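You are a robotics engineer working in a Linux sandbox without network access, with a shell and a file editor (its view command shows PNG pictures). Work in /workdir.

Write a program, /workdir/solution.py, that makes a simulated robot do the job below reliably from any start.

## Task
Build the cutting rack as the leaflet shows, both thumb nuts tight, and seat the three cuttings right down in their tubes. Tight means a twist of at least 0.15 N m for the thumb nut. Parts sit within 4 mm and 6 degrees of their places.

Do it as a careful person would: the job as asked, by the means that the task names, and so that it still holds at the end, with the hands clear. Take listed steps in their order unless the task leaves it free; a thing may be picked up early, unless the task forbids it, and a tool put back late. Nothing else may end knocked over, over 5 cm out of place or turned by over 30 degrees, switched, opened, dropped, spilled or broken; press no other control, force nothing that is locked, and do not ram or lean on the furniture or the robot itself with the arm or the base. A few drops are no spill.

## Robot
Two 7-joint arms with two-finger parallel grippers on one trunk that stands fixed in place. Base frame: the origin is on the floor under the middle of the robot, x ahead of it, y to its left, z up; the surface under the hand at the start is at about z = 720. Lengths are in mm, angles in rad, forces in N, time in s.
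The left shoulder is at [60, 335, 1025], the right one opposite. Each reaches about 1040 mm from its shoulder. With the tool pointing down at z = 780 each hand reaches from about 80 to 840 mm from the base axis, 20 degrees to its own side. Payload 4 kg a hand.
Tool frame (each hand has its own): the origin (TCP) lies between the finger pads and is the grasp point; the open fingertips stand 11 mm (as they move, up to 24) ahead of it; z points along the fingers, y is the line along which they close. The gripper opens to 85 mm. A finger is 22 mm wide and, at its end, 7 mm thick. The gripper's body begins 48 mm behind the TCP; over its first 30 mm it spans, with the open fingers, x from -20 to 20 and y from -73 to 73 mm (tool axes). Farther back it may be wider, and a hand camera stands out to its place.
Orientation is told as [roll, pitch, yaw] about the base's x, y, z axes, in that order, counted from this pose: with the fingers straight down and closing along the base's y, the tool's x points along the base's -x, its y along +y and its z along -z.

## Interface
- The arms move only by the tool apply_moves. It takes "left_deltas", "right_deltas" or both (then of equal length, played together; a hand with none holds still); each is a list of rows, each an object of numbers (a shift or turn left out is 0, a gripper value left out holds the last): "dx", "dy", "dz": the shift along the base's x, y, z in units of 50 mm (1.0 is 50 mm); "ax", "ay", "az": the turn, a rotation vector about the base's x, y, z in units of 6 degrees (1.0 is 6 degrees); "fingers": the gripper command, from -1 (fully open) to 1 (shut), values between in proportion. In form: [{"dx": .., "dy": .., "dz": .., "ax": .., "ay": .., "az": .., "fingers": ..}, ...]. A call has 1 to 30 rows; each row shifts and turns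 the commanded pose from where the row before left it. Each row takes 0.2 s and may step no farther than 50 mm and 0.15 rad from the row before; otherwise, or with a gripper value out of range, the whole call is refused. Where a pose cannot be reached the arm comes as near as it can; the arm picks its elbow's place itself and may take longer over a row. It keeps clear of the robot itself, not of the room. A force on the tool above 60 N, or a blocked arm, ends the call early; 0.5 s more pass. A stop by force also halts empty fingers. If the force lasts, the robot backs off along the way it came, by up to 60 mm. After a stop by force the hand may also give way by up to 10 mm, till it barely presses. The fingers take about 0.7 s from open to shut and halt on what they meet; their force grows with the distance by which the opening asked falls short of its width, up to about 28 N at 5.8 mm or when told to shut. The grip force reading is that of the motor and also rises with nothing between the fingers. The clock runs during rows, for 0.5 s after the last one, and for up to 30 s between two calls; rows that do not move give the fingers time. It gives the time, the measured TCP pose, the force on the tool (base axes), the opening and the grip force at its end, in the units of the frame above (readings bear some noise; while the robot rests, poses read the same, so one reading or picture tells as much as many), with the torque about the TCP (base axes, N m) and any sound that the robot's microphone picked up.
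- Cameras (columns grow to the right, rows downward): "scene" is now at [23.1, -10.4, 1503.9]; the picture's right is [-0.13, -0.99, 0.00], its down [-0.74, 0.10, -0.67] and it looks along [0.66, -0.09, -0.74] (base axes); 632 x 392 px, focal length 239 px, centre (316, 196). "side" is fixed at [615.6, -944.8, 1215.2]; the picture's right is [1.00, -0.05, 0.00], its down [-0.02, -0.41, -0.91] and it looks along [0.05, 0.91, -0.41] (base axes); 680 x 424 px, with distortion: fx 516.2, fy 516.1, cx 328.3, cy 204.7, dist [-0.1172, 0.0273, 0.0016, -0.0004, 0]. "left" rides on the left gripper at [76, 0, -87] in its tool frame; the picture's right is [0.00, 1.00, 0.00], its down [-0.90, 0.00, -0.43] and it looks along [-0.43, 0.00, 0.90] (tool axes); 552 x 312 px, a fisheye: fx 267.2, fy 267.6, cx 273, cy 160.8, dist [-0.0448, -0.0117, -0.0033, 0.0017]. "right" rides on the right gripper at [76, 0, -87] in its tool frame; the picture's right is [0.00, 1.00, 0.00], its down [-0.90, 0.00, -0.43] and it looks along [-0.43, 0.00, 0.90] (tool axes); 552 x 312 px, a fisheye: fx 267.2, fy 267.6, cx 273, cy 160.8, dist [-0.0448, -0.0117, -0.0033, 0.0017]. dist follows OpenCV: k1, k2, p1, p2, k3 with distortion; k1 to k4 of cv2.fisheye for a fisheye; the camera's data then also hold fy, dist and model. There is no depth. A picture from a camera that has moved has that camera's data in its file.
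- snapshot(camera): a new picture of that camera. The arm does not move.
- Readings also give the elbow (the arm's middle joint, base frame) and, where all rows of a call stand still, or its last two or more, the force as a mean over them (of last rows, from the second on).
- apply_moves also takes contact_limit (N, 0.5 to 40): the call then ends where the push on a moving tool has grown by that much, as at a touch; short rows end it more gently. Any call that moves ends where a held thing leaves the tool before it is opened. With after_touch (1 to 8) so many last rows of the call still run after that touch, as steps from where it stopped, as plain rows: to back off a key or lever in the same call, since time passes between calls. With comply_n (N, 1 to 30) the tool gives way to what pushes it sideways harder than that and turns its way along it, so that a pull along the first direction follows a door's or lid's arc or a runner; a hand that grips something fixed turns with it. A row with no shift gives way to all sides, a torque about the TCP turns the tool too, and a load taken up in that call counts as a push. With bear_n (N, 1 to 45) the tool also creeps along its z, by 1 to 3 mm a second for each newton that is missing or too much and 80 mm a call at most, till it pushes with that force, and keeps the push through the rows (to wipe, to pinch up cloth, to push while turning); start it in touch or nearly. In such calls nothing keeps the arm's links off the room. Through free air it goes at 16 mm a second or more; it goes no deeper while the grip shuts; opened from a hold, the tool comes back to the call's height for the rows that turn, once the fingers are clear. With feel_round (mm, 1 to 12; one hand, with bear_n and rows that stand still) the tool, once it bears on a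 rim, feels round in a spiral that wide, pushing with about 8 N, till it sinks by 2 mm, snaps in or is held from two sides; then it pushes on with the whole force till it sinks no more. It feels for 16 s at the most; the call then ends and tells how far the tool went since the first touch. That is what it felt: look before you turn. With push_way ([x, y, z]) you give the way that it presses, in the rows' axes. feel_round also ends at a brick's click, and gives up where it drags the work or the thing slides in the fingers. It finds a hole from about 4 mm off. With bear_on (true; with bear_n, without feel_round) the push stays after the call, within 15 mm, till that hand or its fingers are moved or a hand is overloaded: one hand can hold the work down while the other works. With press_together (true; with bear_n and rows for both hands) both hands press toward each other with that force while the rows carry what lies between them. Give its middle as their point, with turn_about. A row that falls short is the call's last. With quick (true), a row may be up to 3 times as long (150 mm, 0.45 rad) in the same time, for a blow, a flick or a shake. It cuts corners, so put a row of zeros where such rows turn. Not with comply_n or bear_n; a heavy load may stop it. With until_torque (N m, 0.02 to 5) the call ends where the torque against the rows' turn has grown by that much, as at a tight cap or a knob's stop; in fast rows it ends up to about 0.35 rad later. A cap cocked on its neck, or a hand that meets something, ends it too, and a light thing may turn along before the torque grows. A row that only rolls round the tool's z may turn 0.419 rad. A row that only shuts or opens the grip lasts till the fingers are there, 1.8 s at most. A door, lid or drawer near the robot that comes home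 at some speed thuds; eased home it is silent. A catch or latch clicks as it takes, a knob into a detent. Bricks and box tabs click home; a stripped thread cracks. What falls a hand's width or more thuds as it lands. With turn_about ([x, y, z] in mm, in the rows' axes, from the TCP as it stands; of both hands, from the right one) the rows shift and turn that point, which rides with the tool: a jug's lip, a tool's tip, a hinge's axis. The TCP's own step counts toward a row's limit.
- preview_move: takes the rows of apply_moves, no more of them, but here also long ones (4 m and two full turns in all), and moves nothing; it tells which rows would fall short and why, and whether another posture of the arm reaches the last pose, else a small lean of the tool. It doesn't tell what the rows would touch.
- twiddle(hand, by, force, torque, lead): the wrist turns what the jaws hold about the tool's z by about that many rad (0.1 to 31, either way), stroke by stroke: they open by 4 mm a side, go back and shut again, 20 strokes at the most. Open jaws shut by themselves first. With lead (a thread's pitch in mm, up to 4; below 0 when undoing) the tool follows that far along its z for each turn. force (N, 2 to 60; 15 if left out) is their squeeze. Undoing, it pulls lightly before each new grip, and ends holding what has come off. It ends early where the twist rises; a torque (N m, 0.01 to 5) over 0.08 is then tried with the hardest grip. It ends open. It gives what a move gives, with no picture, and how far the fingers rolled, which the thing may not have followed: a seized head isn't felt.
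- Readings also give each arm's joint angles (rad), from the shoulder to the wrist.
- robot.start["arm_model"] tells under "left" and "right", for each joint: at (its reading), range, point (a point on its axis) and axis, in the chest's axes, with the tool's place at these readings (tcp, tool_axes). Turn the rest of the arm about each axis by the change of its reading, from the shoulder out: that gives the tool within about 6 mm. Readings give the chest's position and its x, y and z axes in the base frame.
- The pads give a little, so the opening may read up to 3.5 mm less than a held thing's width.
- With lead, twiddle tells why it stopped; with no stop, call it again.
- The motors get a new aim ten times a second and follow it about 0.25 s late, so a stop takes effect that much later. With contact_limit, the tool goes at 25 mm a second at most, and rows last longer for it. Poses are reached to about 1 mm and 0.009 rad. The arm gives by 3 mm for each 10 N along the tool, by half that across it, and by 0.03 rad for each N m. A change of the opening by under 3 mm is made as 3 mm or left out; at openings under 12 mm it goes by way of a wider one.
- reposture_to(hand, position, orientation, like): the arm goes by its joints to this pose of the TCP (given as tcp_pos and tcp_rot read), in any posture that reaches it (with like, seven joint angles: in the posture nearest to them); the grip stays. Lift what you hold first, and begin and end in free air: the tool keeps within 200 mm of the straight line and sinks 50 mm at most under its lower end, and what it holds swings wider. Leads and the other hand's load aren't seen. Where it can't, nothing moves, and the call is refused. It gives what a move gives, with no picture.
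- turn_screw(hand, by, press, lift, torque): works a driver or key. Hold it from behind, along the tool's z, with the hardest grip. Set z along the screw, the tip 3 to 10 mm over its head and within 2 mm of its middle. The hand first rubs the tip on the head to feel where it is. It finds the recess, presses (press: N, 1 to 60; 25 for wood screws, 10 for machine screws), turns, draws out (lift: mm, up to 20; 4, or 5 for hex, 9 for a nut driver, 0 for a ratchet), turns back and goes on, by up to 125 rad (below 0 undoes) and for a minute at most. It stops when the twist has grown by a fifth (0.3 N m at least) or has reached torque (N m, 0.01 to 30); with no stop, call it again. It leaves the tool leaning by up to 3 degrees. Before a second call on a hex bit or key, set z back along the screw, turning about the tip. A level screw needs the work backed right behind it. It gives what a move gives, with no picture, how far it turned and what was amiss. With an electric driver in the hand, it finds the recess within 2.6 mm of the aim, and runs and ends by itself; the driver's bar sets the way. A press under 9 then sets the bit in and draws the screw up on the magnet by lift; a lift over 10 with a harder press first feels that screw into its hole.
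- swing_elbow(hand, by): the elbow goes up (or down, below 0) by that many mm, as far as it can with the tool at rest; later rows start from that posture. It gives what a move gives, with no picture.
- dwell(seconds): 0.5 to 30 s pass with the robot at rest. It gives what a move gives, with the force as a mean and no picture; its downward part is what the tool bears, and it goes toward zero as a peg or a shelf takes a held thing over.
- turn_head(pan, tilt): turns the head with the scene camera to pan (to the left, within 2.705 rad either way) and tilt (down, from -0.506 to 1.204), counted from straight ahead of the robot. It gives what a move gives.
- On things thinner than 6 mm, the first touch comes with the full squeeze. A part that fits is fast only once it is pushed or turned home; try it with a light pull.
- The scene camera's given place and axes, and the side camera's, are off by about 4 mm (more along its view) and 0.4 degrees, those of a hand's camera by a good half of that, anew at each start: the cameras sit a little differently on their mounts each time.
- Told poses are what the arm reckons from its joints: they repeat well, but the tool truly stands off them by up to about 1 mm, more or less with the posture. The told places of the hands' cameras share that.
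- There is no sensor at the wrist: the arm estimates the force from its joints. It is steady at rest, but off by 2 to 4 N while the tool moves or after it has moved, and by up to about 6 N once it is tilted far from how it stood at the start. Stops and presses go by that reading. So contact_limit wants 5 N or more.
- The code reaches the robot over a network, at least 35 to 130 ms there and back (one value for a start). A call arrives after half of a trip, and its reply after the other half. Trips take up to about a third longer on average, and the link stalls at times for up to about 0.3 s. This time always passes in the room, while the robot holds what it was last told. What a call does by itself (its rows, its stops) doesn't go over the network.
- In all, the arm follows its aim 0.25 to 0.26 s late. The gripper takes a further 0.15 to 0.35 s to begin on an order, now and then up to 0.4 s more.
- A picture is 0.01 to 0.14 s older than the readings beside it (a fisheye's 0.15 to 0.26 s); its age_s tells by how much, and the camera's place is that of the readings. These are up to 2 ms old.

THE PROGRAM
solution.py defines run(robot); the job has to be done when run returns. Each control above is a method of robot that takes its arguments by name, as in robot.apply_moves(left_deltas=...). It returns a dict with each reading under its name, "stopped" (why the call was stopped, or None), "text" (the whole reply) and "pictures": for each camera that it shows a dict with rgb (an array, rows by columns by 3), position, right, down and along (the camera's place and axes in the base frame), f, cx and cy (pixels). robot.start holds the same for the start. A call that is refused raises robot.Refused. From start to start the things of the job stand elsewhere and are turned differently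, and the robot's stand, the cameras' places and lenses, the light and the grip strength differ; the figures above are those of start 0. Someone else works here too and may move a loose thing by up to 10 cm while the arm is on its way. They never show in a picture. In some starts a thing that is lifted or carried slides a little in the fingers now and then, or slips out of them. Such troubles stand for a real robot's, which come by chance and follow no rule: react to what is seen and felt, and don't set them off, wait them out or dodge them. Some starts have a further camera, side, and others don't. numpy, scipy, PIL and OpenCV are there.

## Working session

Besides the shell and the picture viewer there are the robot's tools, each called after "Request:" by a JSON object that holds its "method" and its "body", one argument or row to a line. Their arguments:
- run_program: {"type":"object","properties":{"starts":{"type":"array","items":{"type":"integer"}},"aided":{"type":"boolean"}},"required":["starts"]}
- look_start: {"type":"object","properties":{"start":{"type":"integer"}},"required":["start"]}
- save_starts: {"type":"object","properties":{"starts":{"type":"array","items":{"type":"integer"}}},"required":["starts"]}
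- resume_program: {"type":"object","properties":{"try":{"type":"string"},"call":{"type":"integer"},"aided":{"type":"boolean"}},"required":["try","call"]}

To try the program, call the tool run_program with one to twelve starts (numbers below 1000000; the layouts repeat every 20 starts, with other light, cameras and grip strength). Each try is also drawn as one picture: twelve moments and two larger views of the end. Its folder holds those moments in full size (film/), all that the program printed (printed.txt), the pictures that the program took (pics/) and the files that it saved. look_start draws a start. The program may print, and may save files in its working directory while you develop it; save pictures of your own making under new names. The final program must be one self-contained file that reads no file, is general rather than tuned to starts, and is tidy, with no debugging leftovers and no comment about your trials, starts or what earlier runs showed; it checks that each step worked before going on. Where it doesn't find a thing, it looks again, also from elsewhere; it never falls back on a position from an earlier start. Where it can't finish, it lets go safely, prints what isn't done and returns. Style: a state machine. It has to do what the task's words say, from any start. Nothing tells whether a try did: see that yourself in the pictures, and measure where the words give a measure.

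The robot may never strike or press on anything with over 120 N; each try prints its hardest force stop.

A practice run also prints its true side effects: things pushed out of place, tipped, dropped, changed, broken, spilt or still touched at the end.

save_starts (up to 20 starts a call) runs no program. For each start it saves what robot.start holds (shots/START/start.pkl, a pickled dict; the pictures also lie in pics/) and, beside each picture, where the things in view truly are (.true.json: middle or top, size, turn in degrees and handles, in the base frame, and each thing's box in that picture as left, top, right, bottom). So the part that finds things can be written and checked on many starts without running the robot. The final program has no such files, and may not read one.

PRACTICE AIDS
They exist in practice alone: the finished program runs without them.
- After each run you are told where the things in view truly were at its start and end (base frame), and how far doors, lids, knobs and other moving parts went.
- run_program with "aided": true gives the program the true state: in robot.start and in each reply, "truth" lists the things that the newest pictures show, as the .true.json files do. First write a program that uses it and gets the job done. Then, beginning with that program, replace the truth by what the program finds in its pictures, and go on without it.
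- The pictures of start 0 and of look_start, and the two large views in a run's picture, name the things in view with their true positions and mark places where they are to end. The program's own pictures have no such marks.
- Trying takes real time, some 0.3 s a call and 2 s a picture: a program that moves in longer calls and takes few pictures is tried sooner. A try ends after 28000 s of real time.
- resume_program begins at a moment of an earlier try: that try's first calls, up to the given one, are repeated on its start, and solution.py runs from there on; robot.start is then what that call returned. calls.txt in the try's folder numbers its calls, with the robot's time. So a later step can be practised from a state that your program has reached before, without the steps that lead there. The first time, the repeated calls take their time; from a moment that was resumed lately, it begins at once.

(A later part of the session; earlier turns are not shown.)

```bash
cd /workdir; cat src/g_job.py
```

```text
# ------------------------------------------------------------------- the job

# Viewpoints: the TCP's place from the base or from a part, and the tool's forward lean.
SURVEYS = ([(-130, y, 210, 0.6) for y in (-250, 0, 250)],
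           [(-40, y, 190, 0.5) for y in (-330, -110, 110, 300)],
           [(-190, y, 150, 0.7) for y in (-330, -110, 110, 300)])
CLOSE_VIEWPOINTS = [(-30, -90, 65, 0.6), (-100, 0, 50, 1.1), (-30, 90, 65, 0.6)]
LEAFLET_VIEWPOINTS = [(130, -40, 170, 1.35), (170, -90, 160, 1.3), (60, 0, 170, 1.5), (150, 90, 170, 1.35)]
RACK_VIEWPOINTS = [(-110, y, 200, 0.6) for y in (-70, 70)]
INSPECTION_VIEWPOINTS = [(-105, -45, 140, 1.3), (-90, 45, 160, 1.15)]

# How far a guessed pose may be off, usually and at worst: three shifts and three turns.
NEARBY = np.array([[3, 3, 1.5, 0.04, 0.04, 0.05], [9, 9, 1.5, 0.04, 0.04, 0.15]])
SEATED = np.array([[1.5, 1.5, 2, 0.03, 0.03, 0.03], [4.5, 4.5, 6, 0.09, 0.09, 0.09]])
IN_HAND = np.array([[2.5, 0.5, 2, 0.02, 0.09, 0.015], [5.5, 0.7, 5.5, 0.025, 0.35, 0.025]])
IN_MORTISE = np.array([0.5, 0.5, 0.1, 0.005, 0.003, 0.01])

GLEAM_IN_HAND = 0.1  # a tube's mouth between the fingers shows more, its closed end less
MOST_LEAN = 0.04  # of the finished rack
TRIES_PER_STEP = 12


def misfit(kind, pose, goal):
    """How far a part is from a goal pose: sideways, upward and in angle."""
    offset = apply(pose, kind.model.centre) - apply(goal, kind.model.centre)
    twist = 0 if kind.round else nearest_angle(2 * heading(inverse(goal) @ pose), 0) / 2
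    return norm(offset[:2]), offset[2], np.hypot(norm(swing(pose[:3, 2], goal[:3, 2])), twist)


def sits_at(kind, pose, goal):
    return pose is not None and (np.abs(misfit(kind, pose, goal)) < kind.tolerance).all()


def deep_in(kind, pose, goal):
    """Whether a part is so far into its seat that drawing it out could lift the rack."""
    sideways, upward, _ = misfit(kind, pose, goal)
    return sideways < 10 and upward < kind.entry - 22


def tool_for(kind, held, tool, goal):
    """The tool pose nearest to the given one that brings the held part to a goal."""
    pose = tool @ held
    pose = turn(swing(pose[:3, 2], goal[:3, 2])) @ pose
    if not kind.round:
        pose = pose @ turn(-nearest_angle(2 * heading(inverse(goal) @ pose), 0) / 2 * Z)
    return placed(pose, goal[:3, 3]) @ inverse(held)


class Job:
    """The state machine. Each state is a method that returns the next state."""

    def __init__(self, robot):
        self.hands = [Hand(robot, "right"), Hand(robot, "left")]
        self.hand = None  # the hand at work; the other one is parked
        self.scene = Scene()
        self.steps = []
        self.seated = {}  # step: its part
        self.tight = set()
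        self.inspected = False
        self.turned = Counter()  # step: how far its nut has been spun
        self.setbacks = Counter()
        self.searches = 0  # for the part that is lost
        self.step = self.part = self.plan = None
        self.held = None  # the carried part's pose in the tool frame
        self.goal = None  # where the carried part is to go

    def run(self):
        state = self.get_ready
        while state:
            try:
                state = state()
            except Setback as setback:
                state = self.recover(state, setback)
        self.report()

    # ---- moving

    def use(self, hand):
        if self.hand not in (None, hand):
            self.go_to(PARKED)
        self.hand = hand

    def sagged(self):
        """The held part's pose in the tool frame, and the poses to which it may have slid down between the pads."""
        down = unit(self.hand.pose[2, :3] * [-1, 0, -1])
        return [shift(*way * down) @ self.held for way in np.arange(0, self.part.kind.sag + 1, 10)]

    def load(self):
        """Points of the carried part in the tool frame, and what is in the way of it and of the hand."""
        if self.held is None:
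            return np.zeros((0, 3)), self.scene.obstacles()
        return np.concatenate([self.part.kind.model.cloud(held) for held in self.sagged()]), self.scene.obstacles(self.part)

    def route_to(self, goal):
        return route(self.hand, goal, *self.load())

    def go_to(self, station):
        """Goes by the joints to a station, starting from the one that suits the tool's lean, or else the other."""
        hand, near = self.hand, station_for(self.hand.pose)
        if hand.is_at(station):
            return
        for start in (near, OTHER_STATION[near]):
            if not hand.is_at(start):
                hand.move(self.route_to(hand.pose_at(start)), exact=False)
            if hand.reposture(station) or hand.reposture(OTHER_STATION[station]) and hand.reposture(station):
                return
        raise Setback("the arm finds no way back")

    def can_reach(self, *goals):
        """Whether the hand gets through some poses, if need be after a fresh start from a station."""
        hand, station = self.hand, station_for(goals[0])
        bent_wrongly = hand.joints[5] > 0 if station is LEVEL else hand.joints[5] < -1.2 and goals[0][2, 2] < -0.8
        if (self.held is not None or not bent_wrongly) and hand.reaches(*goals):
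            return True
        self.go_to(station)
        return hand.reaches(*goals)

    def travel(self, goal, exact=True):
        self.can_reach(goal)
        self.hand.move(self.route_to(goal), exact=exact)

    def open_to(self, opening):
        """Sets the empty fingers, having risen until nothing is between or beside them."""
        hand = self.hand
        if abs(opening - hand.opening) > 2:
            sweep = np.concatenate([hand_cloud(round(width)) for width in np.linspace(hand.opening, opening, 4)])
            lift, = least_lifts(hand, [hand.pose], sweep, self.scene.obstacles())
            if lift:
                hand.move([hand.within_reach(shift(z=lift) @ hand.pose)], exact=False)
            hand.set_fingers(opening)

    def back_off(self):
        self.hand.move([self.hand.within_reach(self.hand.pose @ shift(z=-STANDOFF))], 15)

    def let_go(self, width):
        hand, play = self.hand, self.part.kind.release
        if self.held is not None:
            self.part.pose, self.held = hand.pose @ self.held, None
        hand.set_fingers(min(width + play, roomy_opening(hand.pose, width, self.scene.obstacles(self.part))))
        self.back_off()

    def reach_in(self, tool):
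        """Brings the open fingers from the standoff to a tool pose, stopping at any touch."""
        self.hand.move([self.hand.within_reach(tool @ shift(z=10 - STANDOFF))])
        for _ in range(2):
            self.hand.creep(tool)
            if norm((self.hand.pose - tool)[:3, 3]) < 2.5:
                return
        self.back_off()
        raise Setback("something is in the way of the fingers")

    def press_on(self, part, force, drag=None):
        """Sets the shut fingertips down on top of a part, if there is room, and may drag it some way."""
        hand, tool = plan_touch(self.hands, part.kind, part.pose, self.scene.obstacles(part))
        if tool is not None:
            self.use(hand)
            self.open_to(0)
            self.travel(shift(z=30) @ tool)
            hand.creep(shift(z=-6) @ tool, force=force)
            if drag is not None:
                hand.wipe(drag)
            hand.move([shift(z=40) @ hand.pose], 15)

    # ---- seeing

    def look_from(self, viewpoint, anchor=None):
        """A view from beside an anchor, or the base, with the hand on that side unless a part is being carried."""
        if anchor is None:
            base = self.scene.base if self.scene.base is not None else shift(*WORK_AREA.mean(0) + [-30, 0, 30])
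            position = anchor = apply(base, viewpoint[:3])
        else:
            position = anchor + viewpoint[:3]
        if self.held is None:
            self.use(self.hands[int(anchor[1] > 60)])
            self.open_to(FULL_OPENING)
        tool = tool_pose(position, -viewpoint[3] * Y, np.pi)
        lift, = least_lifts(self.hand, [tool], *self.load())
        self.travel(shift(z=lift) @ tool, exact=False)
        return self.hand.look()

    def look_over(self, viewpoints):
        return [self.look_from(point) for point in viewpoints[::-1 if self.hand is self.hands[1] else 1]]

    def sight_part(self, part, guesses, views, spreads, **options):
        """Locates a part near one of some guessed poses, or farther off if it fits clearly better there; else None."""
        kind, blockers, fits = part.kind, self.scene.obstacles(part), []
        for guess in guesses:
            for spread, bonus in zip(spreads, (0.08, 0)):
                pose, support = locate(kind.model, guess, views, spread, blockers, kind.gains, **options)
                fits.append((support + bonus, pose if support > kind.least_support else None))
        return self.right_way_round(part, max(fits, key=lambda fit: fit[0])[1], views)

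    def right_way_round(self, part, pose, views):
        """The pose, turned end for end if it is that of a fallen tube whose mouth is at the other end."""
        if pose is None or part.kind is not TUBE or not part.strayed:
            return pose
        for view in views:
            here, there = (mouth_gleam(way, view, self.scene.obstacles(part)) for way in (pose, pose @ END_FOR_END))
            part.mouth_evidence += here - there if self.held is None else 10 * (here - GLEAM_IN_HAND)
        if part.mouth_evidence >= 0:
            return pose
        part.mouth_evidence *= -1
        return pose @ END_FOR_END

    def sight_held(self, view):
        """The held part's pose; where the fingers stand wider than the part, it may sit askew between them."""
        tool, askew = self.hand.pose, 0.08 * max(0, self.hand.opening - self.plan.grasp.width)
        spreads = [np.minimum(IN_HAND[0], self.part.kind.leeway_held), IN_HAND[1] + [0, 0, 0, askew, 0, askew]]
        guesses = [tool @ held for held in self.sagged()]
        return self.sight_part(self.part, guesses, [view], spreads, axes=tool, pivot=apply(tool, 15 * Z))

    def sight_seated(self, part, guesses, views):
        """A part's pose on the rack, or None; a cutting has to show its colour, as a bare tube has much its outline."""
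        pose = self.sight_part(part, guesses, views, np.minimum(SEATED, part.kind.leeway))
        if pose is not None and part.kind.collar and not shows_collar(part.kind.collar, pose, views):
            return None
        return pose

    def sight_base(self, views, blockers=()):
        """The base's pose as the views show it, going by all the wooden parts of the rack; else None."""
        wood = [step for step in self.seated if step.kind in (UPRIGHT, RAIL)]
        blockers = [*blockers, *((step.kind.model, part.pose) for step, part in self.seated.items() if step not in wood)]
        pose, support = locate(rack_after(wood).model, self.scene.base, views, FIXED, blockers, pivot=self.scene.base[:3, 3])
        return pose if support > BASE.least_support else None

    def stud_offset(self, base, view, blockers):
        """How far the studs that the step's part goes over stand off their places, on average."""
        offsets = []
        for step, part in self.seated.items():
            if step.kind is UPRIGHT and abs(step.seat[1] - self.step.seat[1]) < 100:
                seat = self.seat_of(step, base)
                others = [item for item in self.scene.obstacles(part) if item[1] is not self.part.pose]
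                pose, _ = locate(UPRIGHT.model, seat, [view], IN_MORTISE, others + blockers, pivot=seat[:3, 3])
                offsets.append(apply(pose, 77 * Z) - apply(seat, 77 * Z))
        return np.mean(offsets, 0) * [1, 1, 0]

    def seat(self):
        return self.seat_of(self.step, self.scene.base)

    def seat_of(self, step, base):
        """Where a step's part goes; a nut that is not yet tight stands higher."""
        return base @ shift(*step.seat) @ shift(z=NUT_TRAVEL * (step.kind is NUT and step not in self.tight))

    # ---- states

    def get_ready(self):
        for hand in self.hands:
            hand.look()
            if not hand.reposture(PARKED):
                self.use(hand)
                self.go_to(PARKED)
        return self.survey

    def survey(self):
        """Looks for the base and the parts, from other places while something is missing."""
        for viewpoints in SURVEYS:
            views = self.look_over(viewpoints)
            if self.scene.base is None:
                self.scene.find_base(views)
            if self.scene.base is not None:
                self.scene.find_supplied(views)
            if not self.scene.missing():
                break
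        if self.scene.base is None:
            raise Setback("the rack's base is not in sight")
        return self.read_leaflet

    def read_leaflet(self):
        for viewpoint in LEAFLET_VIEWPOINTS:
            colours = colours_on_leaflet(self.look_from(viewpoint))
            if colours:
                self.steps = assembly_steps(colours)
                return self.choose
        raise Setback("the leaflet can't be read")

    def choose(self):
        """Takes up the first open step, with a lost part for it or else the nearest one."""
        self.step = next(iter(self.open_steps()), None)
        self.part = self.seated.get(self.step)
        if self.step is None:
            return self.inspect
        if self.part:
            return self.fasten
        spare = [part for part in self.scene.parts if part.kind is self.step.kind and part not in self.seated.values()]
        self.part = min(spare, key=lambda part: 0 if part.pose is None else norm((part.pose - self.seat())[:3, 3]))
        return self.seek if self.part.pose is None else self.plan_move

    def seek(self):
        """Looks over the table for a lost part, from other places after each failure."""
        part = self.part
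        views = self.look_over(SURVEYS[self.searches % len(SURVEYS)])
        self.searches += 1
        self.scene.follow_rack(views, rack_after(self.seated))
        seats = [self.seat_of(step, self.scene.base) for step in self.open_steps() if step.kind is part.kind]
        guesses = seats + [part.home] * (part.home is not None)
        finds = self.scene.find_fallen(part.kind, views, part.last_seen, np.inf, guesses)
        if max(map(part.promise, finds), default=0) < LEAST_PROMISE:
            raise Setback("the part is not in sight")
        part.pose = max(finds, key=part.promise)[1]
        return self.study

    def study(self):
        """Makes out from close by how a part lies."""
        part, lead = self.part, self.part.pose
        centre = apply(lead, part.kind.model.centre)
        views = [self.look_from(point, centre) for point in CLOSE_VIEWPOINTS]
        part.pose = None
        finds = self.scene.find_fallen(part.kind, views, centre, part.kind.model.radius / 2 + 20, [lead])
        if not finds or finds[0][0] < LEAST_SCORE:
            part.false_leads.append(centre)
            raise Setback("a closer look does not show the part")
        part.pose, part.false_leads = self.right_way_round(part, finds[0][1], views), []
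        return self.verify if sits_at(part.kind, part.pose, self.seat()) else self.plan_move

    def plan_move(self):
        """Plans to take the part to its seat or, failing that, to lay it down in a handier pose."""
        part, kind, obstacles = self.part, self.part.kind, self.scene.obstacles(self.part)
        for _ in range(8):
            self.plan = plan = (
                plan_transfer(self.hands, kind, kind.holds, part.pose, self.seat(), obstacles)
                or plan_laying(self.hands, kind, part.pose, self.scene.free_spots(part), self.seat(), obstacles))
            if not plan:
                break
            self.use(plan.hand)
            if station_for(plan.pick) is LEVEL:
                self.go_to(LEVEL)
            if self.can_reach(plan.pick, plan.place):
                return self.approach
            plan.hand.ruled_out.append(plan.place if plan.hand.reaches(plan.pick) else plan.pick)
        return self.nudge

    def nudge(self):
        """Drags a part that can't be taken hold of toward the open."""
        part, spot = self.part, self.scene.free_spots(self.part)[0]
        part.dragged = way_into_open(part.kind, part.pose, spot, part.dragged, self.scene.obstacles(part))
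        self.press_on(part, 7, part.dragged)
        part.lose(part.pose)
        raise Setback("there is no room to take hold of the part")

    def approach(self):
        """Stops short of the part and looks whether it is still where it was seen."""
        part, plan = self.part, self.plan
        self.open_to(roomy_opening(plan.pick, plan.grasp.width, self.scene.obstacles(part)))
        self.travel(plan.pick @ shift(z=-STANDOFF))
        part.pose = self.sight_part(part, [plan.start], [self.hand.look()], np.minimum(NEARBY, part.kind.leeway))
        if part.pose is None:
            part.lose(plan.start)
            raise Setback("the part is not where it was seen")
        sideways, upward, angle = misfit(part.kind, part.pose, plan.start)
        if np.hypot(sideways, upward) > 5 or angle > 0.12:
            raise Setback("the part lies a little differently")
        return self.pick

    def pick(self):
        hand, part, plan = self.hand, self.part, self.plan
        grip = apply(inverse(plan.start) @ plan.pick, 15 * Z)
        before, after = apply(plan.start, grip), apply(part.pose, grip)
        self.reach_in(shift(*after - before) @ turn(rotation_between(plan.start, part.pose) * Z, before) @ plan.pick)
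        hand.set_fingers(0)
        slack = min(4, part.kind.slack + self.setbacks[self.step] / 3)
        if not hand.holding or not -4 < hand.opening - plan.grasp.width < slack:
            width = hand.opening
            hand.ruled_out.append(plan.pick)
            self.let_go(plan.grasp.width)
            if part.strayed or width < 2:
                part.lose(plan.start)
            raise Setback(f"the fingers shut at {width} mm")
        self.held, self.goal, self.searches = inverse(plan.pick) @ plan.start, plan.goal, 0
        obstacles = self.scene.obstacles(part)
        if is_roofed(part.kind, part.pose, obstacles):
            way = way_into_open(part.kind, part.pose, self.scene.free_spots(part)[0], np.zeros(3), obstacles)
            hand.creep(shift(z=5) @ hand.pose, shift(*way + 5 * Z) @ hand.pose)
        if not sits_at(part.kind, plan.goal, self.seat()):
            return self.lay_down
        return self.insert if deep_in(part.kind, part.pose, plan.goal) else self.align

    def align(self):
        """Sees the held part and the rack in one picture and brings the part over its seat."""
        hand, kind = self.hand, self.part.kind
        tool = tool_for(kind, self.held, self.plan.place, self.goal)
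        aside = kind.aside + 10 * (self.setbacks[self.step] % 3)
        for sag in (kind.sag, 0, 0):
            self.travel(shift(-aside, 0, kind.entry + sag + 22) @ tool)
            view = hand.look()
            pose = self.sight_held(view)
            base = None if pose is None else self.sight_base([view], [(kind.model, pose)])
            if base is None:
                raise Setback("the part and the rack can't both be made out")
            self.held, self.goal = inverse(hand.pose) @ pose, self.seat_of(self.step, base)
            if kind in (RAIL, NUT):
                self.goal = shift(*self.stud_offset(base, view, [(kind.model, pose)])) @ self.goal
            before, tool = tool, tool_for(kind, self.held, tool, self.goal)
            if np.isinf(hand.strain(tool)) or room_at(tool, hand.opening, PLAYS[-1], self.scene.obstacles(self.part)) < -1:
                return self.put_back
            if not sag and norm(rotation_between(before, tool)) < 0.04:
                break
        hand.move([shift(z=kind.entry + height) @ tool for height in (22, 12)], 20)
        return self.insert

    def reorient(self):
        """Looks for the rack from higher up, with the part in hand."""
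        self.scene.follow_rack(self.look_over(RACK_VIEWPOINTS), rack_after(self.seated))
        self.goal = self.seat()
        return self.align

    def insert(self):
        """Lowers the part by touch and lets go only once it is down, or too far in to be drawn out."""
        hand, kind = self.hand, self.part.kind
        tool = tool_for(kind, self.held, hand.pose, self.goal)
        over = shift(z=min(kind.entry, (hand.pose - tool)[2, 3]) + 3) @ tool
        hand.creep(over, shift(z=-3) @ tool, force=kind.push)
        if (hand.pose - tool)[2, 3] > kind.snag:
            hand.feel_down()
            if kind.tolerance[1] < (hand.pose - tool)[2, 3] < kind.entry / 2:
                hand.creep(shift(z=-3) @ tool, force=kind.push)
        pose = self.sight_held(hand.look())
        if pose is not None:
            self.held = inverse(hand.pose) @ pose
        pose = hand.pose @ self.held
        if not sits_at(kind, pose, self.goal) and not deep_in(kind, pose, self.goal):
            hand.move([shift(z=kind.entry + 12 - (hand.pose - tool)[2, 3]) @ hand.pose], 10)
            raise Setback("the part does not go in")
        self.let_go(max(hand.opening, self.plan.grasp.width))
        return self.verify

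    def verify(self):
        part, view = self.part, self.hand.look()
        base = self.sight_base([view], [(part.kind.model, part.pose)])
        seat = self.seat() if base is None else self.seat_of(self.step, base)
        part.pose = self.sight_seated(part, [seat, part.pose], [view])
        if not sits_at(part.kind, part.pose, seat):
            if part.pose is None or not deep_in(part.kind, part.pose, seat):
                part.lose(seat)
            raise Setback("the part does not sit in its place")
        self.seated[self.step] = part
        if part.kind is not NUT:
            part.pose = self.seat()
        for hand in self.hands:
            hand.ruled_out.clear()
        return self.choose

    def fasten(self):
        """Spins the nut down the length of its thread, then tightens it."""
        nut = self.part
        home = shift(*apply(nut.pose, 10 * Z)[:2], apply(self.scene.base, self.step.seat)[2])
        hand, tool = plan_turning(self.hands, apply(home, 10 * Z))
        self.use(hand)
        self.open_to(40)
        self.travel(tool @ shift(z=-STANDOFF))
        if not sits_at(NUT, self.sight_seated(nut, [nut.pose], [hand.look()]), nut.pose):
            del self.seated[self.step]
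            nut.lose(nut.pose)
            raise Setback("the nut is not on its stud")
        self.reach_in(tool)
        for _ in range(5):
            reply = hand.call("twiddle", hand=hand.name, by=8, force=15, torque=1.6 * TIGHT, lead=THREAD_PITCH)
            self.turned[self.step] += reply["fingers rolled"]
            hand.move([tool], 5)
            if reply["stopped"]:
                break
        twist, nut.pose = hand.tighten(tool), home
        hand.set_fingers(45)
        self.back_off()
        if twist < TIGHT:
            raise Setback(f"the nut has only stood up to {twist:.2f} N m")
        if self.turned[self.step] < 0.6 * 2 * np.pi * NUT_TRAVEL / THREAD_PITCH:
            raise Setback("the nut jams before it is down")
        print(f"{self.step.name}: stands up to {twist:.2f} N m")
        self.tight.add(self.step)
        return self.choose

    def lay_down(self):
        """Sets the held part down by touch, outside the rack."""
        self.travel(shift(z=self.part.kind.stand + 25) @ self.plan.place)
        self.hand.creep(shift(z=-8) @ self.plan.place)
        if (self.hand.pose - self.plan.place)[2, 3] > 4:
            self.hand.creep(shift(z=-8) @ self.plan.place)
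        self.let_go(self.hand.opening)
        self.part.strayed = True
        return self.choose

    def put_back(self):
        """Finds a place for a part that can't be fitted as it is held: its holder, or a free spot."""
        hand, part, obstacles = self.hand, self.part, self.scene.obstacles(self.part)
        self.setbacks[self.step] += 1
        spots, grasp = self.scene.free_spots(part), Grasp(inverse(self.held), hand.opening, 0)
        for goal in [part.home] * (part.home is not None) + list(layings(part.kind, spots, obstacles)):
            tools, strains = stances(hand, part.kind, goal, [grasp], obstacles)
            _, tool = best_stance(tools[0], strains[0], grasp.width, obstacles)
            if tool is not None:
                break
        else:
            tool = placed(self.plan.pick, spots[0])
            tool = shift(z=spots[0][2] - apply(tool @ self.held, part.kind.skin)[:, 2].min()) @ tool
        self.plan = self.plan._replace(place=tool)
        return self.lay_down

    def inspect(self):
        """Looks at the finished rack from the front; a cutting that has risen or tipped is seated anew."""
        views = [self.look_from(point) for point in INSPECTION_VIEWPOINTS]
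        base = self.sight_base(views)
        if base is None:
            self.scene.follow_rack(self.look_over(RACK_VIEWPOINTS), rack_after(self.seated))
            raise Setback("the rack is not in sight")
        for step, part in list(self.seated.items()):
            seat = self.seat_of(step, base)
            pose = self.sight_seated(part, [seat], views)
            if step.kind is RAIL and pose is not None and tilt_of(pose) > MOST_LEAN:
                return self.straighten
            if step.kind in CUTTINGS.values() and not sits_at(step.kind, pose, seat):
                self.step = step
                part.lose(seat)
                del self.seated[step]
                raise Setback("the part no longer sits in its place")
        self.inspected = True
        return self.retire

    def straighten(self):
        """Presses the uprights of a leaning rack back into their mortises."""
        for step, part in self.seated.items():
            if step.kind is NUT:
                self.press_on(part, UPRIGHT.push)
        raise Setback("the rack was leaning")

    def retire(self):
        if self.held is not None and self.hand.holding:
            self.put_back()()
        if self.hand:
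            self.go_to(PARKED)
        return None

    def let_down(self):
        """The last resort with a part in hand: lowers it by touch onto a free spot, turned as it is."""
        over = placed(self.hand.pose, self.scene.free_spots(self.part)[0] + 150 * Z)
        self.hand.move(self.route_to(over), exact=False)
        self.hand.creep(shift(z=-150) @ self.hand.pose)
        self.let_go(self.hand.opening)
        return self.retire

    # ---- when a check fails

    def recover(self, state, setback):
        print(f"{self.step.name if self.step else state.__name__}: {setback}")
        self.setbacks[self.step] += 1
        if self.held is not None and not self.hand.holding:
            self.part.lose(self.hand.pose @ self.held)
            self.held = None
        if self.step not in self.seated:
            self.tight.discard(self.step)
        if state in (self.retire, self.let_down):
            return self.let_down if state == self.retire and self.held is not None else None
        if self.setbacks[self.step] >= TRIES_PER_STEP:
            return self.retire
        if self.held is not None:
            remedies = (self.put_back, self.align, self.reorient, self.align)
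            return self.put_back if state == self.lay_down else remedies[self.setbacks[self.step] % 4]
        return self.choose if self.steps else self.survey

    def open_steps(self):
        return [step for step in self.steps if step not in (self.tight if step.kind is NUT else self.seated)]

    def report(self):
        if not self.steps:
            print("Not done: the whole job.")
        elif self.open_steps():
            print("Not done:", ", ".join(step.name for step in self.open_steps()) + ".")
        elif not self.inspected:
            print("Not done: all the parts were fitted, but the rack does not stand as it should.")
        else:
            print("The rack is built, both nuts are tight and the cuttings are seated.")


def run(robot):
    Job(robot).run()
```

```bash
cd /workdir; cat src/d_hands.py src/e_planning.py src/f_scene.py
```

```text
# --------------------------------------------------------------------- hands

WRIST = 309.5  # from the TCP back to the middle of the wrist
UPPER_ARM, FOREARM = 420.0, 315.0
STANDOFF = 45.0  # how far back along the tool the hand stops to look
LEAST_REACH, REACH = 300.0, 728.0  # from the shoulder to the middle of the wrist
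LOW_ELBOW = 960.0  # below this height the arm may meet the furniture round the table
KEEP_OUT = Model(bulk=[box(330, 300, 0, 910, x=965, y=645), box(600, 200, 0, 850, x=650, y=-780)])  # to both sides of it

# Where the left hand waits, the right one's pose being mirrored: place, forward lean, yaw and joint angles.
Station = namedtuple("Station", "place lean yaw joints")
PARKED = Station((450, 390, 1000), 0.0, 2.6, (-0.7, 0.5, -0.9, 1.6, 0.4, 1.3, 0.0))
LEVEL = Station((700, 230, 1000), 1.5, np.pi, (0.3, 0.8, 0.0, 2.2, 0.0, -1.45, 0.0))  # the wrist bent upward
OTHER_STATION = {PARKED: LEVEL, LEVEL: PARKED}


class Setback(Exception):
    """A check has failed."""


def tool_pose(position, lean, yaw):
    """The tool pointing down, turned about the vertical, then leaned by a rotation vector."""
    return shift(*position) @ turn(lean) @ turn(yaw * Z) @ DOWN


def yaw_of(tool):
    return np.arctan2(-tool[..., 1, 0] - tool[..., 0, 1], tool[..., 1, 1] - tool[..., 0, 0])


def station_for(tool):
    return LEVEL if tool[2, 2] > -0.3 else PARKED


def rows_through(poses, stride, spin=0.145):
    """The rows of apply_moves that lead from the first pose through the others."""
    rows = []
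    for start, end in zip(poses, poses[1:]):
        step, rotation = (end - start)[:3, 3], rotation_between(start, end)
        count = int(max(norm(step) / stride, norm(rotation) / spin)) + 1
        values = np.r_[step / 50, rotation / np.radians(6)] / count
        rows += [dict(zip(("dx", "dy", "dz", "ax", "ay", "az"), map(float, values))) for _ in range(count)]
    return rows


class Hand:
    """One arm with its gripper and its camera."""

    def __init__(self, robot, name):
        self.robot, self.name = robot, name
        self.side = 1 if name == "left" else -1
        self.middle_yaw = 2.6 * self.side  # here the last joint is in the middle of its range
        self.shoulder = np.array([60, 330 * self.side, 0]) + robot.start["chest position"]
        self.ruled_out = []  # poses that the arm has failed to reach, or to grip in
        self.take_readings(robot.start)
        self.told_mount = inverse(self.pose) @ camera_pose(robot.start["pictures"][name])
        self.mount, self.mount_support = self.told_mount, 0.0

    def take_readings(self, reply):
        self.pose = shift(*reply[self.name + "_tcp_pos"])
        self.pose[:3, :3] = Rotation.from_euler("xyz", reply[self.name + "_tcp_rot"]).as_matrix() @ DOWN[:3, :3]
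        self.opening = reply[self.name + "_gripper_width"]
        self.holding = self.opening > 1.5 and reply[self.name + "_grip_force"] > 12
        self.joints = np.array(reply[self.name + "_joint angles"])
        self.force = norm(reply[self.name + "_contact_force"])
        self.torque = np.array(reply[self.name + "_torque"])
        self.elbow_height = reply[self.name + "_elbow"][2]

    def call(self, control, **arguments):
        try:
            reply = getattr(self.robot, control)(**arguments)
        except self.robot.Refused as refusal:
            raise Setback(f"the robot refused {control}: {refusal}")
        self.take_readings(reply)
        return reply

    def play(self, rows, **options):
        """Plays rows; tells why they were stopped, if they were."""
        was_holding = self.holding
        stopped = self.call("apply_moves", **{self.name + "_deltas": rows}, **options)["stopped"]
        if was_holding and not self.holding and "fingers" not in rows[0]:
            raise Setback("the part slipped out of the fingers")
        return stopped

    def follow(self, poses, stride, batch=30, **options):
        """Plays the rows through some poses; between batches it raises a low elbow, or stops if that goes on sinking."""
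        rows, before = rows_through([self.pose, *poses], stride) + [{}], self.elbow_height
        for first in range(0, len(rows), batch):
            if first and self.elbow_height < LOW_ELBOW:
                self.call("swing_elbow", hand=self.name, by=LOW_ELBOW + 40 - self.elbow_height)
                if self.elbow_height < min(before - 10, LOW_ELBOW + 20):
                    return "the elbow sinks too low"
            before = self.elbow_height
            stopped = self.play(rows[first:first + batch], **options)
            if stopped:
                return stopped
        return None

    def move(self, poses, stride=40.0, exact=True):
        """Moves through free air, with a second go at the last pose if the first one misses it."""
        low = min(apply(pose, -WRIST * Z)[2] for pose in poses) < LOW_ELBOW
        for path in (poses, poses[-1:]):
            stopped = self.follow(path, stride, batch=5 if low else 30)
            miss, skew = norm((self.pose - poses[-1])[:3, 3]), norm(rotation_between(self.pose, poses[-1]))
            if not stopped and (miss < 6 and skew < 0.05 or not exact):
                return
            if stopped or miss > 25 or skew > 0.2 or self.force > 12:
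                break
        self.ruled_out.append(poses[-1])
        raise Setback(stopped or "the arm fell short")

    def creep(self, *poses, force=7.0):
        """Moves slowly through the poses until the tool meets that force."""
        self.follow(poses, 3.0, contact_limit=force)

    def feel_down(self):
        """Presses down lightly and circles until the held part sinks in."""
        self.play([{}, {}], bear_n=8, feel_round=3, push_way=[0, 0, -1])

    def wipe(self, way):
        """Drags the fingertips along under a light push."""
        self.play(rows_through([self.pose, shift(*way) @ self.pose], 4.0), bear_n=7)

    def tighten(self, tool):
        """Makes slow clockwise strokes with the hardest grip; tells the greatest twist that they met.

        The twist is what letting go takes off the wrist. The strokes differ in length, as the pads hold better
        on some of a nut's facets, and end once two of them were clearly tight or all of them loose.
        """
        opening, twists = self.opening, [0.0]
        for stroke in range(30):
            self.set_fingers(0)
            end = self.pose @ turn((0.5 + 0.15 * stroke % 0.4) * Z)
            self.play(rows_through([self.pose, end], 5.0, spin=0.04))
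            strained = self.torque
            self.set_fingers(opening)
            twists = sorted(twists + [(self.torque - strained) @ tool[:3, 2]])
            self.move([tool], 5)
            if twists[-2] > 1.4 * TIGHT or stroke > 6 and twists[-2] < 0.6 * TIGHT:
                break
        return twists[-1]

    def set_fingers(self, opening):
        if abs(opening - self.opening) > 2:
            self.play([{"fingers": float(np.clip(1 - 2 * opening / FULL_OPENING, -1, 1))}])

    def pose_at(self, station):
        return tool_pose(np.multiply(station.place, [1, self.side, 1]), -station.lean * Y, station.yaw * self.side)

    def is_at(self, station):
        return norm((self.pose - self.pose_at(station))[:3, 3]) < 5 and self.joints[5] * station.joints[5] > 0

    def reposture(self, station):
        """Goes by the joints to a station, which also undoes any drift of the posture; tells if there was a way."""
        pose = self.pose_at(station)
        angles = Rotation.from_matrix((pose @ DOWN)[:3, :3]).as_euler("xyz")
        try:
            self.call("reposture_to", hand=self.name, position=pose[:3, 3].tolist(),
                      orientation=angles.tolist(), like=list(station.joints))
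        except Setback:
            return False
        return True

    def look(self):
        picture = self.robot.snapshot(camera=self.name)["pictures"][self.name]
        if self.mount_support < 0.8 and self.opening > FULL_OPENING - 2:
            mount, support = true_mount(picture, self.told_mount, self.opening)
            if support > max(self.mount_support, 0.5):
                self.mount, self.mount_support = mount, support
        return View(picture, self.pose @ self.mount, [(finger_shade(round(self.opening)), self.pose)])

    def glide(self, goals, stride=25.0):
        """Poses from here through the goals, turning the way that keeps the last joint in its range."""
        nears = [self.middle_yaw - self.side * self.joints[6]] + [self.middle_yaw] * len(goals)
        stops = [np.r_[pose[:3, 3], swing(-Z, pose[:3, 2]), nearest_angle(yaw_of(pose), near)]
                 for pose, near in zip([self.pose, *goals], nears)]
        poses = []
        for start, end in zip(stops, stops[1:]):
            change = end - start
            count = int(max(norm(change[:3]), 175 * (norm(change[3:6]) + abs(change[6]))) / stride) + 1
            poses += [tool_pose(values[:3], values[3:6], values[6]) for values in np.linspace(start, end, count + 1)]
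        return poses

    def within_reach(self, pose):
        """The pose, moved level to or from the shoulder if it is too far or too near for the arm."""
        arm = pose[:3, 3] - WRIST * pose[:3, 2] - self.shoulder
        limits = np.sqrt(np.maximum(np.square([LEAST_REACH - 10, REACH + 2]) - arm[2] ** 2, 0))
        return shift(*(np.clip(norm(arm[:2]), *limits) - norm(arm[:2])) * unit(arm[:2])) @ pose

    def reaches(self, *goals):
        """Asks the robot whether the arm gets through these poses."""
        rows = rows_through([self.within_reach(pose) for pose in self.glide(goals, stride=100)], 200, spin=1)
        return "every row is in reach" in self.robot.preview_move(**{self.name + "_deltas": rows})["text"]

    def forearm_to(self, wrist):
        """The forearm's direction with the wrist at a place and the elbow as high as it goes."""
        stretch, line = norm(wrist - self.shoulder)[..., None], unit(wrist - self.shoulder)
        along = np.clip((stretch ** 2 + FOREARM ** 2 - UPPER_ARM ** 2) / (2 * stretch * FOREARM), -1, 1)
        return along * line - np.sqrt(1 - along ** 2) * unit(Z - line[..., 2:] * line)

    def strain(self, tools):
        """How awkward each tool pose is for the arm and its camera; infinite where it is out of the question."""
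        position, forward = tools[..., :3, 3], tools[..., :3, 2]
        wrist = position - WRIST * forward
        stretch, straight = norm(wrist - self.shoulder), (self.forearm_to(wrist - STANDOFF * forward) * forward).sum(-1)
        outward = unit((position - self.shoulder) * [1, 1, 0])
        ahead, aside = (forward * outward).sum(-1), np.cross(outward, forward)[..., 2]
        twist = np.abs(nearest_angle(yaw_of(tools) - self.middle_yaw, 0))
        sight = tools[..., 2, :3] @ unit(15 * Z - self.told_mount[:3, 3])
        cost = (np.abs(stretch - np.clip(stretch, 330, 690)) / 100 + np.maximum(-self.side * position[..., 1] - 200, 0) / 300
                + 3 * np.minimum(ahead, 0) ** 2 + aside ** 2 + 0.05 * twist ** 2 + (1 + sight))
        possible = ((LEAST_REACH < stretch) & (stretch < REACH) & (straight > -0.42) & (twist < 2.7)
                    & (ahead > -0.6) & (forward[..., 2] < 0.3) & (KEEP_OUT.distance(wrist) > 47))
        for pose in self.ruled_out:
            possible &= (norm(position - pose[:3, 3]) > 60) | ((tools[..., :3, :3] * pose[:3, :3]).sum((-1, -2)) < 2.94)
        return np.where(possible, cost, np.inf)


# ------------------------------------------------------------------ planning

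TRAVEL_MARGIN = 12

Plan = namedtuple("Plan", "cost hand grasp start goal pick place")


def clearances(points, obstacles):
    """How near each point comes to the table or to one of the (model, pose) pairs, up to 20 mm."""
    least = np.minimum(points[..., 2] - TABLE_HEIGHT, 20.0)
    for model, pose in obstacles:
        local = apply(inverse(pose), points)
        close = ((local > model.low - 20) & (local < model.high + 20)).all(-1)
        if close.any():
            least[close] = np.minimum(least[close], model.distance(local[close]))
    return least


def room_at(tool, width, play, obstacles):
    """The hand's clearance while it comes to a part open and rises with it shut."""
    opened = apply(tool, hand_cloud(round(min(width + play, FULL_OPENING))))
    shut = apply(tool, hand_cloud(round(width)))
    swept = [opened - back * tool[:3, 2] for back in (0, STANDOFF / 2, STANDOFF)] + [shut + up * Z for up in (1, 20, 45)]
    return clearances(np.concatenate(swept), obstacles).min()


def roomy_opening(tool, width, obstacles):
    """The widest opening that keeps the fingers as clear as they can be."""
    rooms = [room_at(tool, width, play, obstacles) for play in PLAYS]
    return min(FULL_OPENING, width + next(play for play, room in zip(PLAYS, rooms) if room >= min(5, rooms[-1])))


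def stances(hand, kind, pose, holds, obstacles):
    """Tool poses for each grasp and each like turn of a part, and their strains; infinite where plainly blocked."""
    alike = np.array([pose @ turn(2 * np.pi * k / kind.turns * Z) for k in range(kind.turns)])
    tools = alike @ np.array([grasp.pose for grasp in holds])[:, None]
    strain = np.maximum(hand.strain(tools), hand.strain(shift(z=kind.entry + 5) @ tools))
    lowest = (tools[..., 2, :3] @ HAND_BODY.corners.T).min(-1) + tools[..., 2, 3]
    strain[lowest < TABLE_HEIGHT + BOARD_THICKNESS] = np.inf
    openings = [grasp.width + PLAYS[-1] for grasp in holds]
    tips = np.array([rectangle(8, opening / 2 + 6, z=fingertip(opening)) for opening in openings])
    possible = np.isfinite(strain)
    blocked = clearances(apply_each(tools, tips[:, None])[possible], obstacles).min(-1) < 0.5
    strain[possible] += np.where(blocked, np.inf, 0)
    return tools, strain


def best_stance(tools, strains, width, obstacles):
    """The least costly of some tool poses that has room, as (cost, pose)."""
    best = np.inf, None
    for k in np.argsort(strains):
        if strains[k] >= best[0]:
            break
        room = room_at(tools[k], width, PLAYS[-1], obstacles)
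        cost = strains[k] + 0.3 * max(3 - room, 0)
        if room > 0.5 and cost < best[0]:
            best = cost, tools[k]
    return best


def plan_transfer(hands, kind, holds, start, goal, obstacles):
    """The best hand and grasp to take a part from one pose to another, or None."""
    options = []
    for hand in hands:
        ends = [stances(hand, kind, pose, holds, obstacles) for pose in (start, goal)]
        for k, grasp in enumerate(holds):
            bound = grasp.cost + sum(strains[k].min() for _, strains in ends)
            options.append((bound, hand, grasp, [(tools[k], strains[k]) for tools, strains in ends]))
    best = Plan(np.inf, *[None] * 6)
    for bound, hand, grasp, ends in sorted(options, key=lambda option: option[0]):
        if bound >= best.cost:
            break
        pick_cost, pick = best_stance(*ends[0], grasp.width, obstacles)
        if pick is not None:
            place_cost, place = best_stance(*ends[1], grasp.width, obstacles)
            if grasp.cost + pick_cost + place_cost < best.cost:
                best = Plan(grasp.cost + pick_cost + place_cost, hand, grasp, start, goal, pick, place)
    return best if best.hand else None


def layings(kind, spots, obstacles):
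    """Poses in which a part lies clear on one of some spots, those with its top toward the robot first."""
    for rest, spot, angle in product(kind.rests, spots, (0, 0.8, -0.8, 1.6, -1.6, np.pi)):
        facing = turn((np.pi + angle - np.arctan2(rest[1, 2], rest[0, 2])) * Z) @ rest
        pose = shift(*spot - apply(facing, kind.model.centre) * [1, 1, 0]) @ facing
        if clearances(apply(pose, kind.skin), obstacles[1:]).min() > 10:
            yield pose


def plan_laying(hands, kind, start, spots, seat, obstacles):
    """A transfer that lays a part on a free spot, from where it can go to its seat, or None."""
    for goal in layings(kind, spots, obstacles):
        plan = plan_transfer(hands, kind, kind.holds + kind.rescues, start, goal, obstacles)
        if plan and plan_transfer(hands, kind, kind.holds, goal, seat, obstacles):
            return plan
    return None


def plan_touch(hands, kind, pose, obstacles):
    """A hand and a pose for its shut fingertips on top of a part; the pose is None where there is no room."""
    skin, belly = apply(pose, kind.skin), apply(pose, kind.belly)
    top = [*belly[:2], skin[norm((skin - belly)[:, :2]) < 15, 2].max()]
    tools = np.array([tool_pose(top, lean, yaw) @ shift(z=-fingertip(0))
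                      for lean in lattice((0.6, 0.6, 0), (0.2, 0.2, 1)) for yaw in np.arange(8) * np.pi / 4])
    options = [(*best_stance(tools, hand.strain(tools) + 1 + tools[:, 2, 2], 0, obstacles), hand) for hand in hands]
    _, tool, hand = min(options, key=lambda option: option[0])
    return hand, tool


def is_roofed(kind, pose, obstacles):
    """Whether a part lies partly under the rail."""
    rails = [item for item in obstacles if item[0] is RAIL.model and item[1][2, 3] > pose[2, 3] + 20]
    lifted = apply(pose, kind.skin) + np.arange(20, 90, 5)[:, None, None] * Z
    return tilt_of(pose) > 0.5 and clearances(lifted, rails).min() < 2


def way_into_open(kind, pose, spot, last_way, obstacles):
    """A shift that takes a part away from its neighbours and toward a free spot, but not back where it came from."""
    skin, centre = apply(pose, kind.skin), apply(pose, kind.model.centre)

    def merit(way):
        room = sum(np.sort(clearances(skin + step, obstacles[1:]))[:20].mean() for step in (0.3 * way, way))
        return room + 0.03 * way @ unit(spot - centre) - 5 * is_roofed(kind, shift(*way) @ pose, obstacles)

    return max((way for way in circle(35, sides=16) if way @ last_way > -1), key=merit)


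def plan_turning(hands, point):
    """A hand and its pose for turning a nut at a point, leaning just enough to keep the elbow bent."""
    for lean, hand in product(np.arange(0, 0.3, 0.005), hands):
        outward = unit((point - hand.shoulder) * [1, 1, 0])
        tool = tool_pose(point, lean * np.cross(outward, Z), np.pi) @ shift(z=-18.5)
        if np.isfinite(hand.strain(shift(*8 * outward) @ tool)):
            return hand, tool
    raise Setback("the nut is out of reach")


def least_lifts(hand, poses, load, obstacles):
    """How far each tool pose has to be raised for the hand and its load, points in its frame, to clear everything."""
    cloud = np.r_[hand_cloud(round(hand.opening)), load]
    heights = ndimage.maximum_filter(terrain(obstacles), 2 * TRAVEL_MARGIN + 1) + TRAVEL_MARGIN
    lifts = np.zeros(len(poses))
    for _ in range(3):
        raised = np.array([hand.within_reach(shift(z=lift) @ pose) for pose, lift in zip(poses, lifts)])
        lifts += np.maximum(-height_above(heights, apply_each(raised, cloud)), 0)
    return lifts


def route(hand, goal, load, obstacles):
    """Poses from the hand to the goal that rise over whatever is in the way."""
    poses = hand.glide([goal])
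    lifts = ndimage.maximum_filter1d(least_lifts(hand, poses, load, obstacles), 3)
    lifts = np.minimum(np.maximum.accumulate(lifts), np.maximum.accumulate(lifts[::-1])[::-1])
    return [hand.within_reach(shift(z=lift) @ pose) for pose, lift in zip(poses + [goal], [*lifts, 0])]


# --------------------------------------------------------------------- scene

FIXED = np.array([2, 2, 1.2, 0.003, 0.003, 0.005])  # how far the rack may be off its known pose
LEAST_SCORE = 0.3
LEAST_SUPPLY_SCORE = 0.35
LEAST_PROMISE = 0.12  # from here on a find is worth a closer look


class Part:
    def __init__(self, kind):
        self.kind = kind
        self.pose = None  # None while its whereabouts are unknown
        self.home = None  # its pose as supplied
        self.last_seen = WORK_AREA.mean(0)
        self.strayed = False
        self.mouth_evidence = 0.0  # for a tube: how much speaks for its pose rather than the one end for end
        self.dragged = np.zeros(3)  # the last shift that it was given with the fingertips
        self.false_leads = []  # places where a closer look did not find it

    def lose(self, pose):
        self.pose, self.last_seen = None, apply(pose, self.kind.model.centre)
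        self.strayed, self.mouth_evidence = True, 0.0

    def promise(self, find):
        """A find's score, with more trust in what is near where the part was lost and has not misled before."""
        score, centre = find[0], apply(find[1], self.kind.model.centre)
        doubts = sum(norm(centre - place) < 20 for place in self.false_leads)
        return score * 0.7 ** doubts * np.exp(-norm((centre - self.last_seen)[:2]) / 600)


class Scene:
    """What is known to be on the table."""

    def __init__(self):
        self.base = None
        self.fixtures = []
        self.parts = [Part(kind) for kind, count in SUPPLY.items() for _ in range(count)]

    def missing(self):
        return [part for part in self.parts if part.pose is None]

    def obstacles(self, without=None):
        parts = [(part.kind.model, part.pose) for part in self.parts if part.pose is not None and part is not without]
        return [*self.fixtures, *parts, (KEEP_OUT, np.eye(4))]

    def board_points(self, margin=0.0):
        model, pose = self.fixtures[0]
        points = WORK_AREA + BOARD_THICKNESS * Z
        return points[model.distance(apply(inverse(pose), points) * [1, 1, 0] - Z) < margin]

    def resting_places(self):
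        """Points on the table round the board, on the board, on the base and on the rail."""
        places = [self.board_points(50) - BOARD_THICKNESS * Z]
        for model, pose in self.fixtures[:2] + [item for item in self.obstacles() if item[0] is RAIL.model]:
            top = WORK_AREA * [1, 1, 0] + apply(pose, model.corners)[:, 2].max() * Z
            places.append(top[model.distance(apply(inverse(pose), top - 2 * Z)) < 0])
        places = np.concatenate(places)
        covered = [model.distance(apply(inverse(pose), places + 4 * Z)) < 0 for model, pose in self.fixtures[:2]]
        return places[~np.any(covered, 0)]

    def free_spots(self, part):
        """Places on the board with room round them, near the robot and the rack, best first."""
        points = self.board_points(-0.5)[::7]
        room = np.min([model.distance(apply(inverse(pose), points + 5 * Z)) for model, pose in self.obstacles(part)[1:]], 0)
        room = np.minimum(room, points[:, 0] - points[:, 0].min() + 10)
        merit = np.minimum(room, 70) - 0.15 * np.maximum(points[:, 0] - 660, 0) - 0.03 * np.abs(points[:, 1])
        spots = []
        for _ in range(3):
            spots.append(points[merit.argmax()])
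            merit[norm(points - spots[-1]) < 70] = -np.inf
        return spots

    def classify(self, views):
        for view in views:
            view.classify((self.board_points(-0.5) if self.fixtures else WORK_AREA)[::3], self.obstacles()[1:])

    def find_rack(self, views, rack):
        """The pose of the base under the rack as far as it is built, level on the board; or None."""
        self.classify(views)
        found = search(rack, views, [shift(z=BASE.stand)], WORK_AREA + BOARD_THICKNESS * Z)
        if found and found[0][0] > 0.45:
            return placed(turn(nearest_angle(2 * heading(found[0][1]), 0) / 2 * Z), found[0][1][:3, 3])
        return None

    def find_base(self, views):
        self.base = self.find_rack(views, BASE)
        if self.base is not None:
            self.fixtures = [(BASE.holder, self.base @ shift(z=-BASE.stand)), (BASE.model, self.base)]

    def follow_rack(self, views, rack):
        """If the rack is no longer where it was, takes the board to have been moved with all that is on it."""
        in_place = locate(rack.model, self.base, views, FIXED)[1] > 0.55
        found = None if in_place else self.find_rack(views, rack)
        if found is not None:
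            change = found @ inverse(self.base)
            self.base, self.fixtures = found, [(model, change @ pose) for model, pose in self.fixtures]
            for part in self.parts:
                part.pose, part.home = (pose if pose is None else change @ pose for pose in (part.pose, part.home))
                part.last_seen = apply(change, part.last_seen)

    def find_supplied(self, views):
        """Looks for the missing parts as they are supplied, standing on the board or in holders."""
        self.classify(views)
        for kind in SUPPLY:
            wanted = [part for part in self.missing() if part.kind is kind]
            finds = search(kind, views, [shift(z=kind.stand)], self.board_points(), self.obstacles()) if wanted else []
            if kind.holder:
                finds = [self.refit_with_holder(kind, views, *find) for find in finds[:6]]
            for score, pose in sorted(finds, key=lambda find: -find[0]):
                if wanted and score > LEAST_SUPPLY_SCORE and self.has_room(kind, pose):
                    part = wanted.pop()
                    part.pose = part.home = pose
                    if kind.holder:
                        self.fixtures.append((kind.holder, pose @ shift(z=-kind.stand)))

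    def refit_with_holder(self, kind, views, score, pose):
        """A find's score and pose, taking the edges of the holder under it into account."""
        both = Model.joined([(kind.model, np.eye(4)), (kind.holder, shift(z=-kind.stand))])
        facing = self.base if kind.round else turn(heading(pose) * Z)
        pose, support = locate(both, placed(facing, pose[:3, 3]), views, (4, 4, 1, 0.005, 0.005, 0.03), self.obstacles())
        return np.sqrt(score * support), pose

    def find_fallen(self, kind, views, around, within, guesses):
        """The poses in which a part may lie near a place, as (score, pose), best first."""
        self.classify(views)
        places = self.resting_places()
        places = places[norm((places - around)[:, :2]) < within]
        finds = search(kind, views, kind.rests + kind.props, places, self.obstacles(), guesses, leaning=True)
        board = terrain(self.fixtures[:1])
        return [(score, shift(z=max(0, -height_above(board, apply(pose, kind.model.points)))) @ pose)
                for score, pose in finds if self.has_room(kind, pose)]

    def has_room(self, kind, pose):
        """Whether a pose keeps off the known parts, but for what goes through their holes."""
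        return all((part.kind.model.distance(apply(inverse(part.pose) @ pose, kind.inside)) < 0).mean()
                   < (0.05 if part.kind is kind else 0.5) for part in self.parts if part.pose is not None)
```

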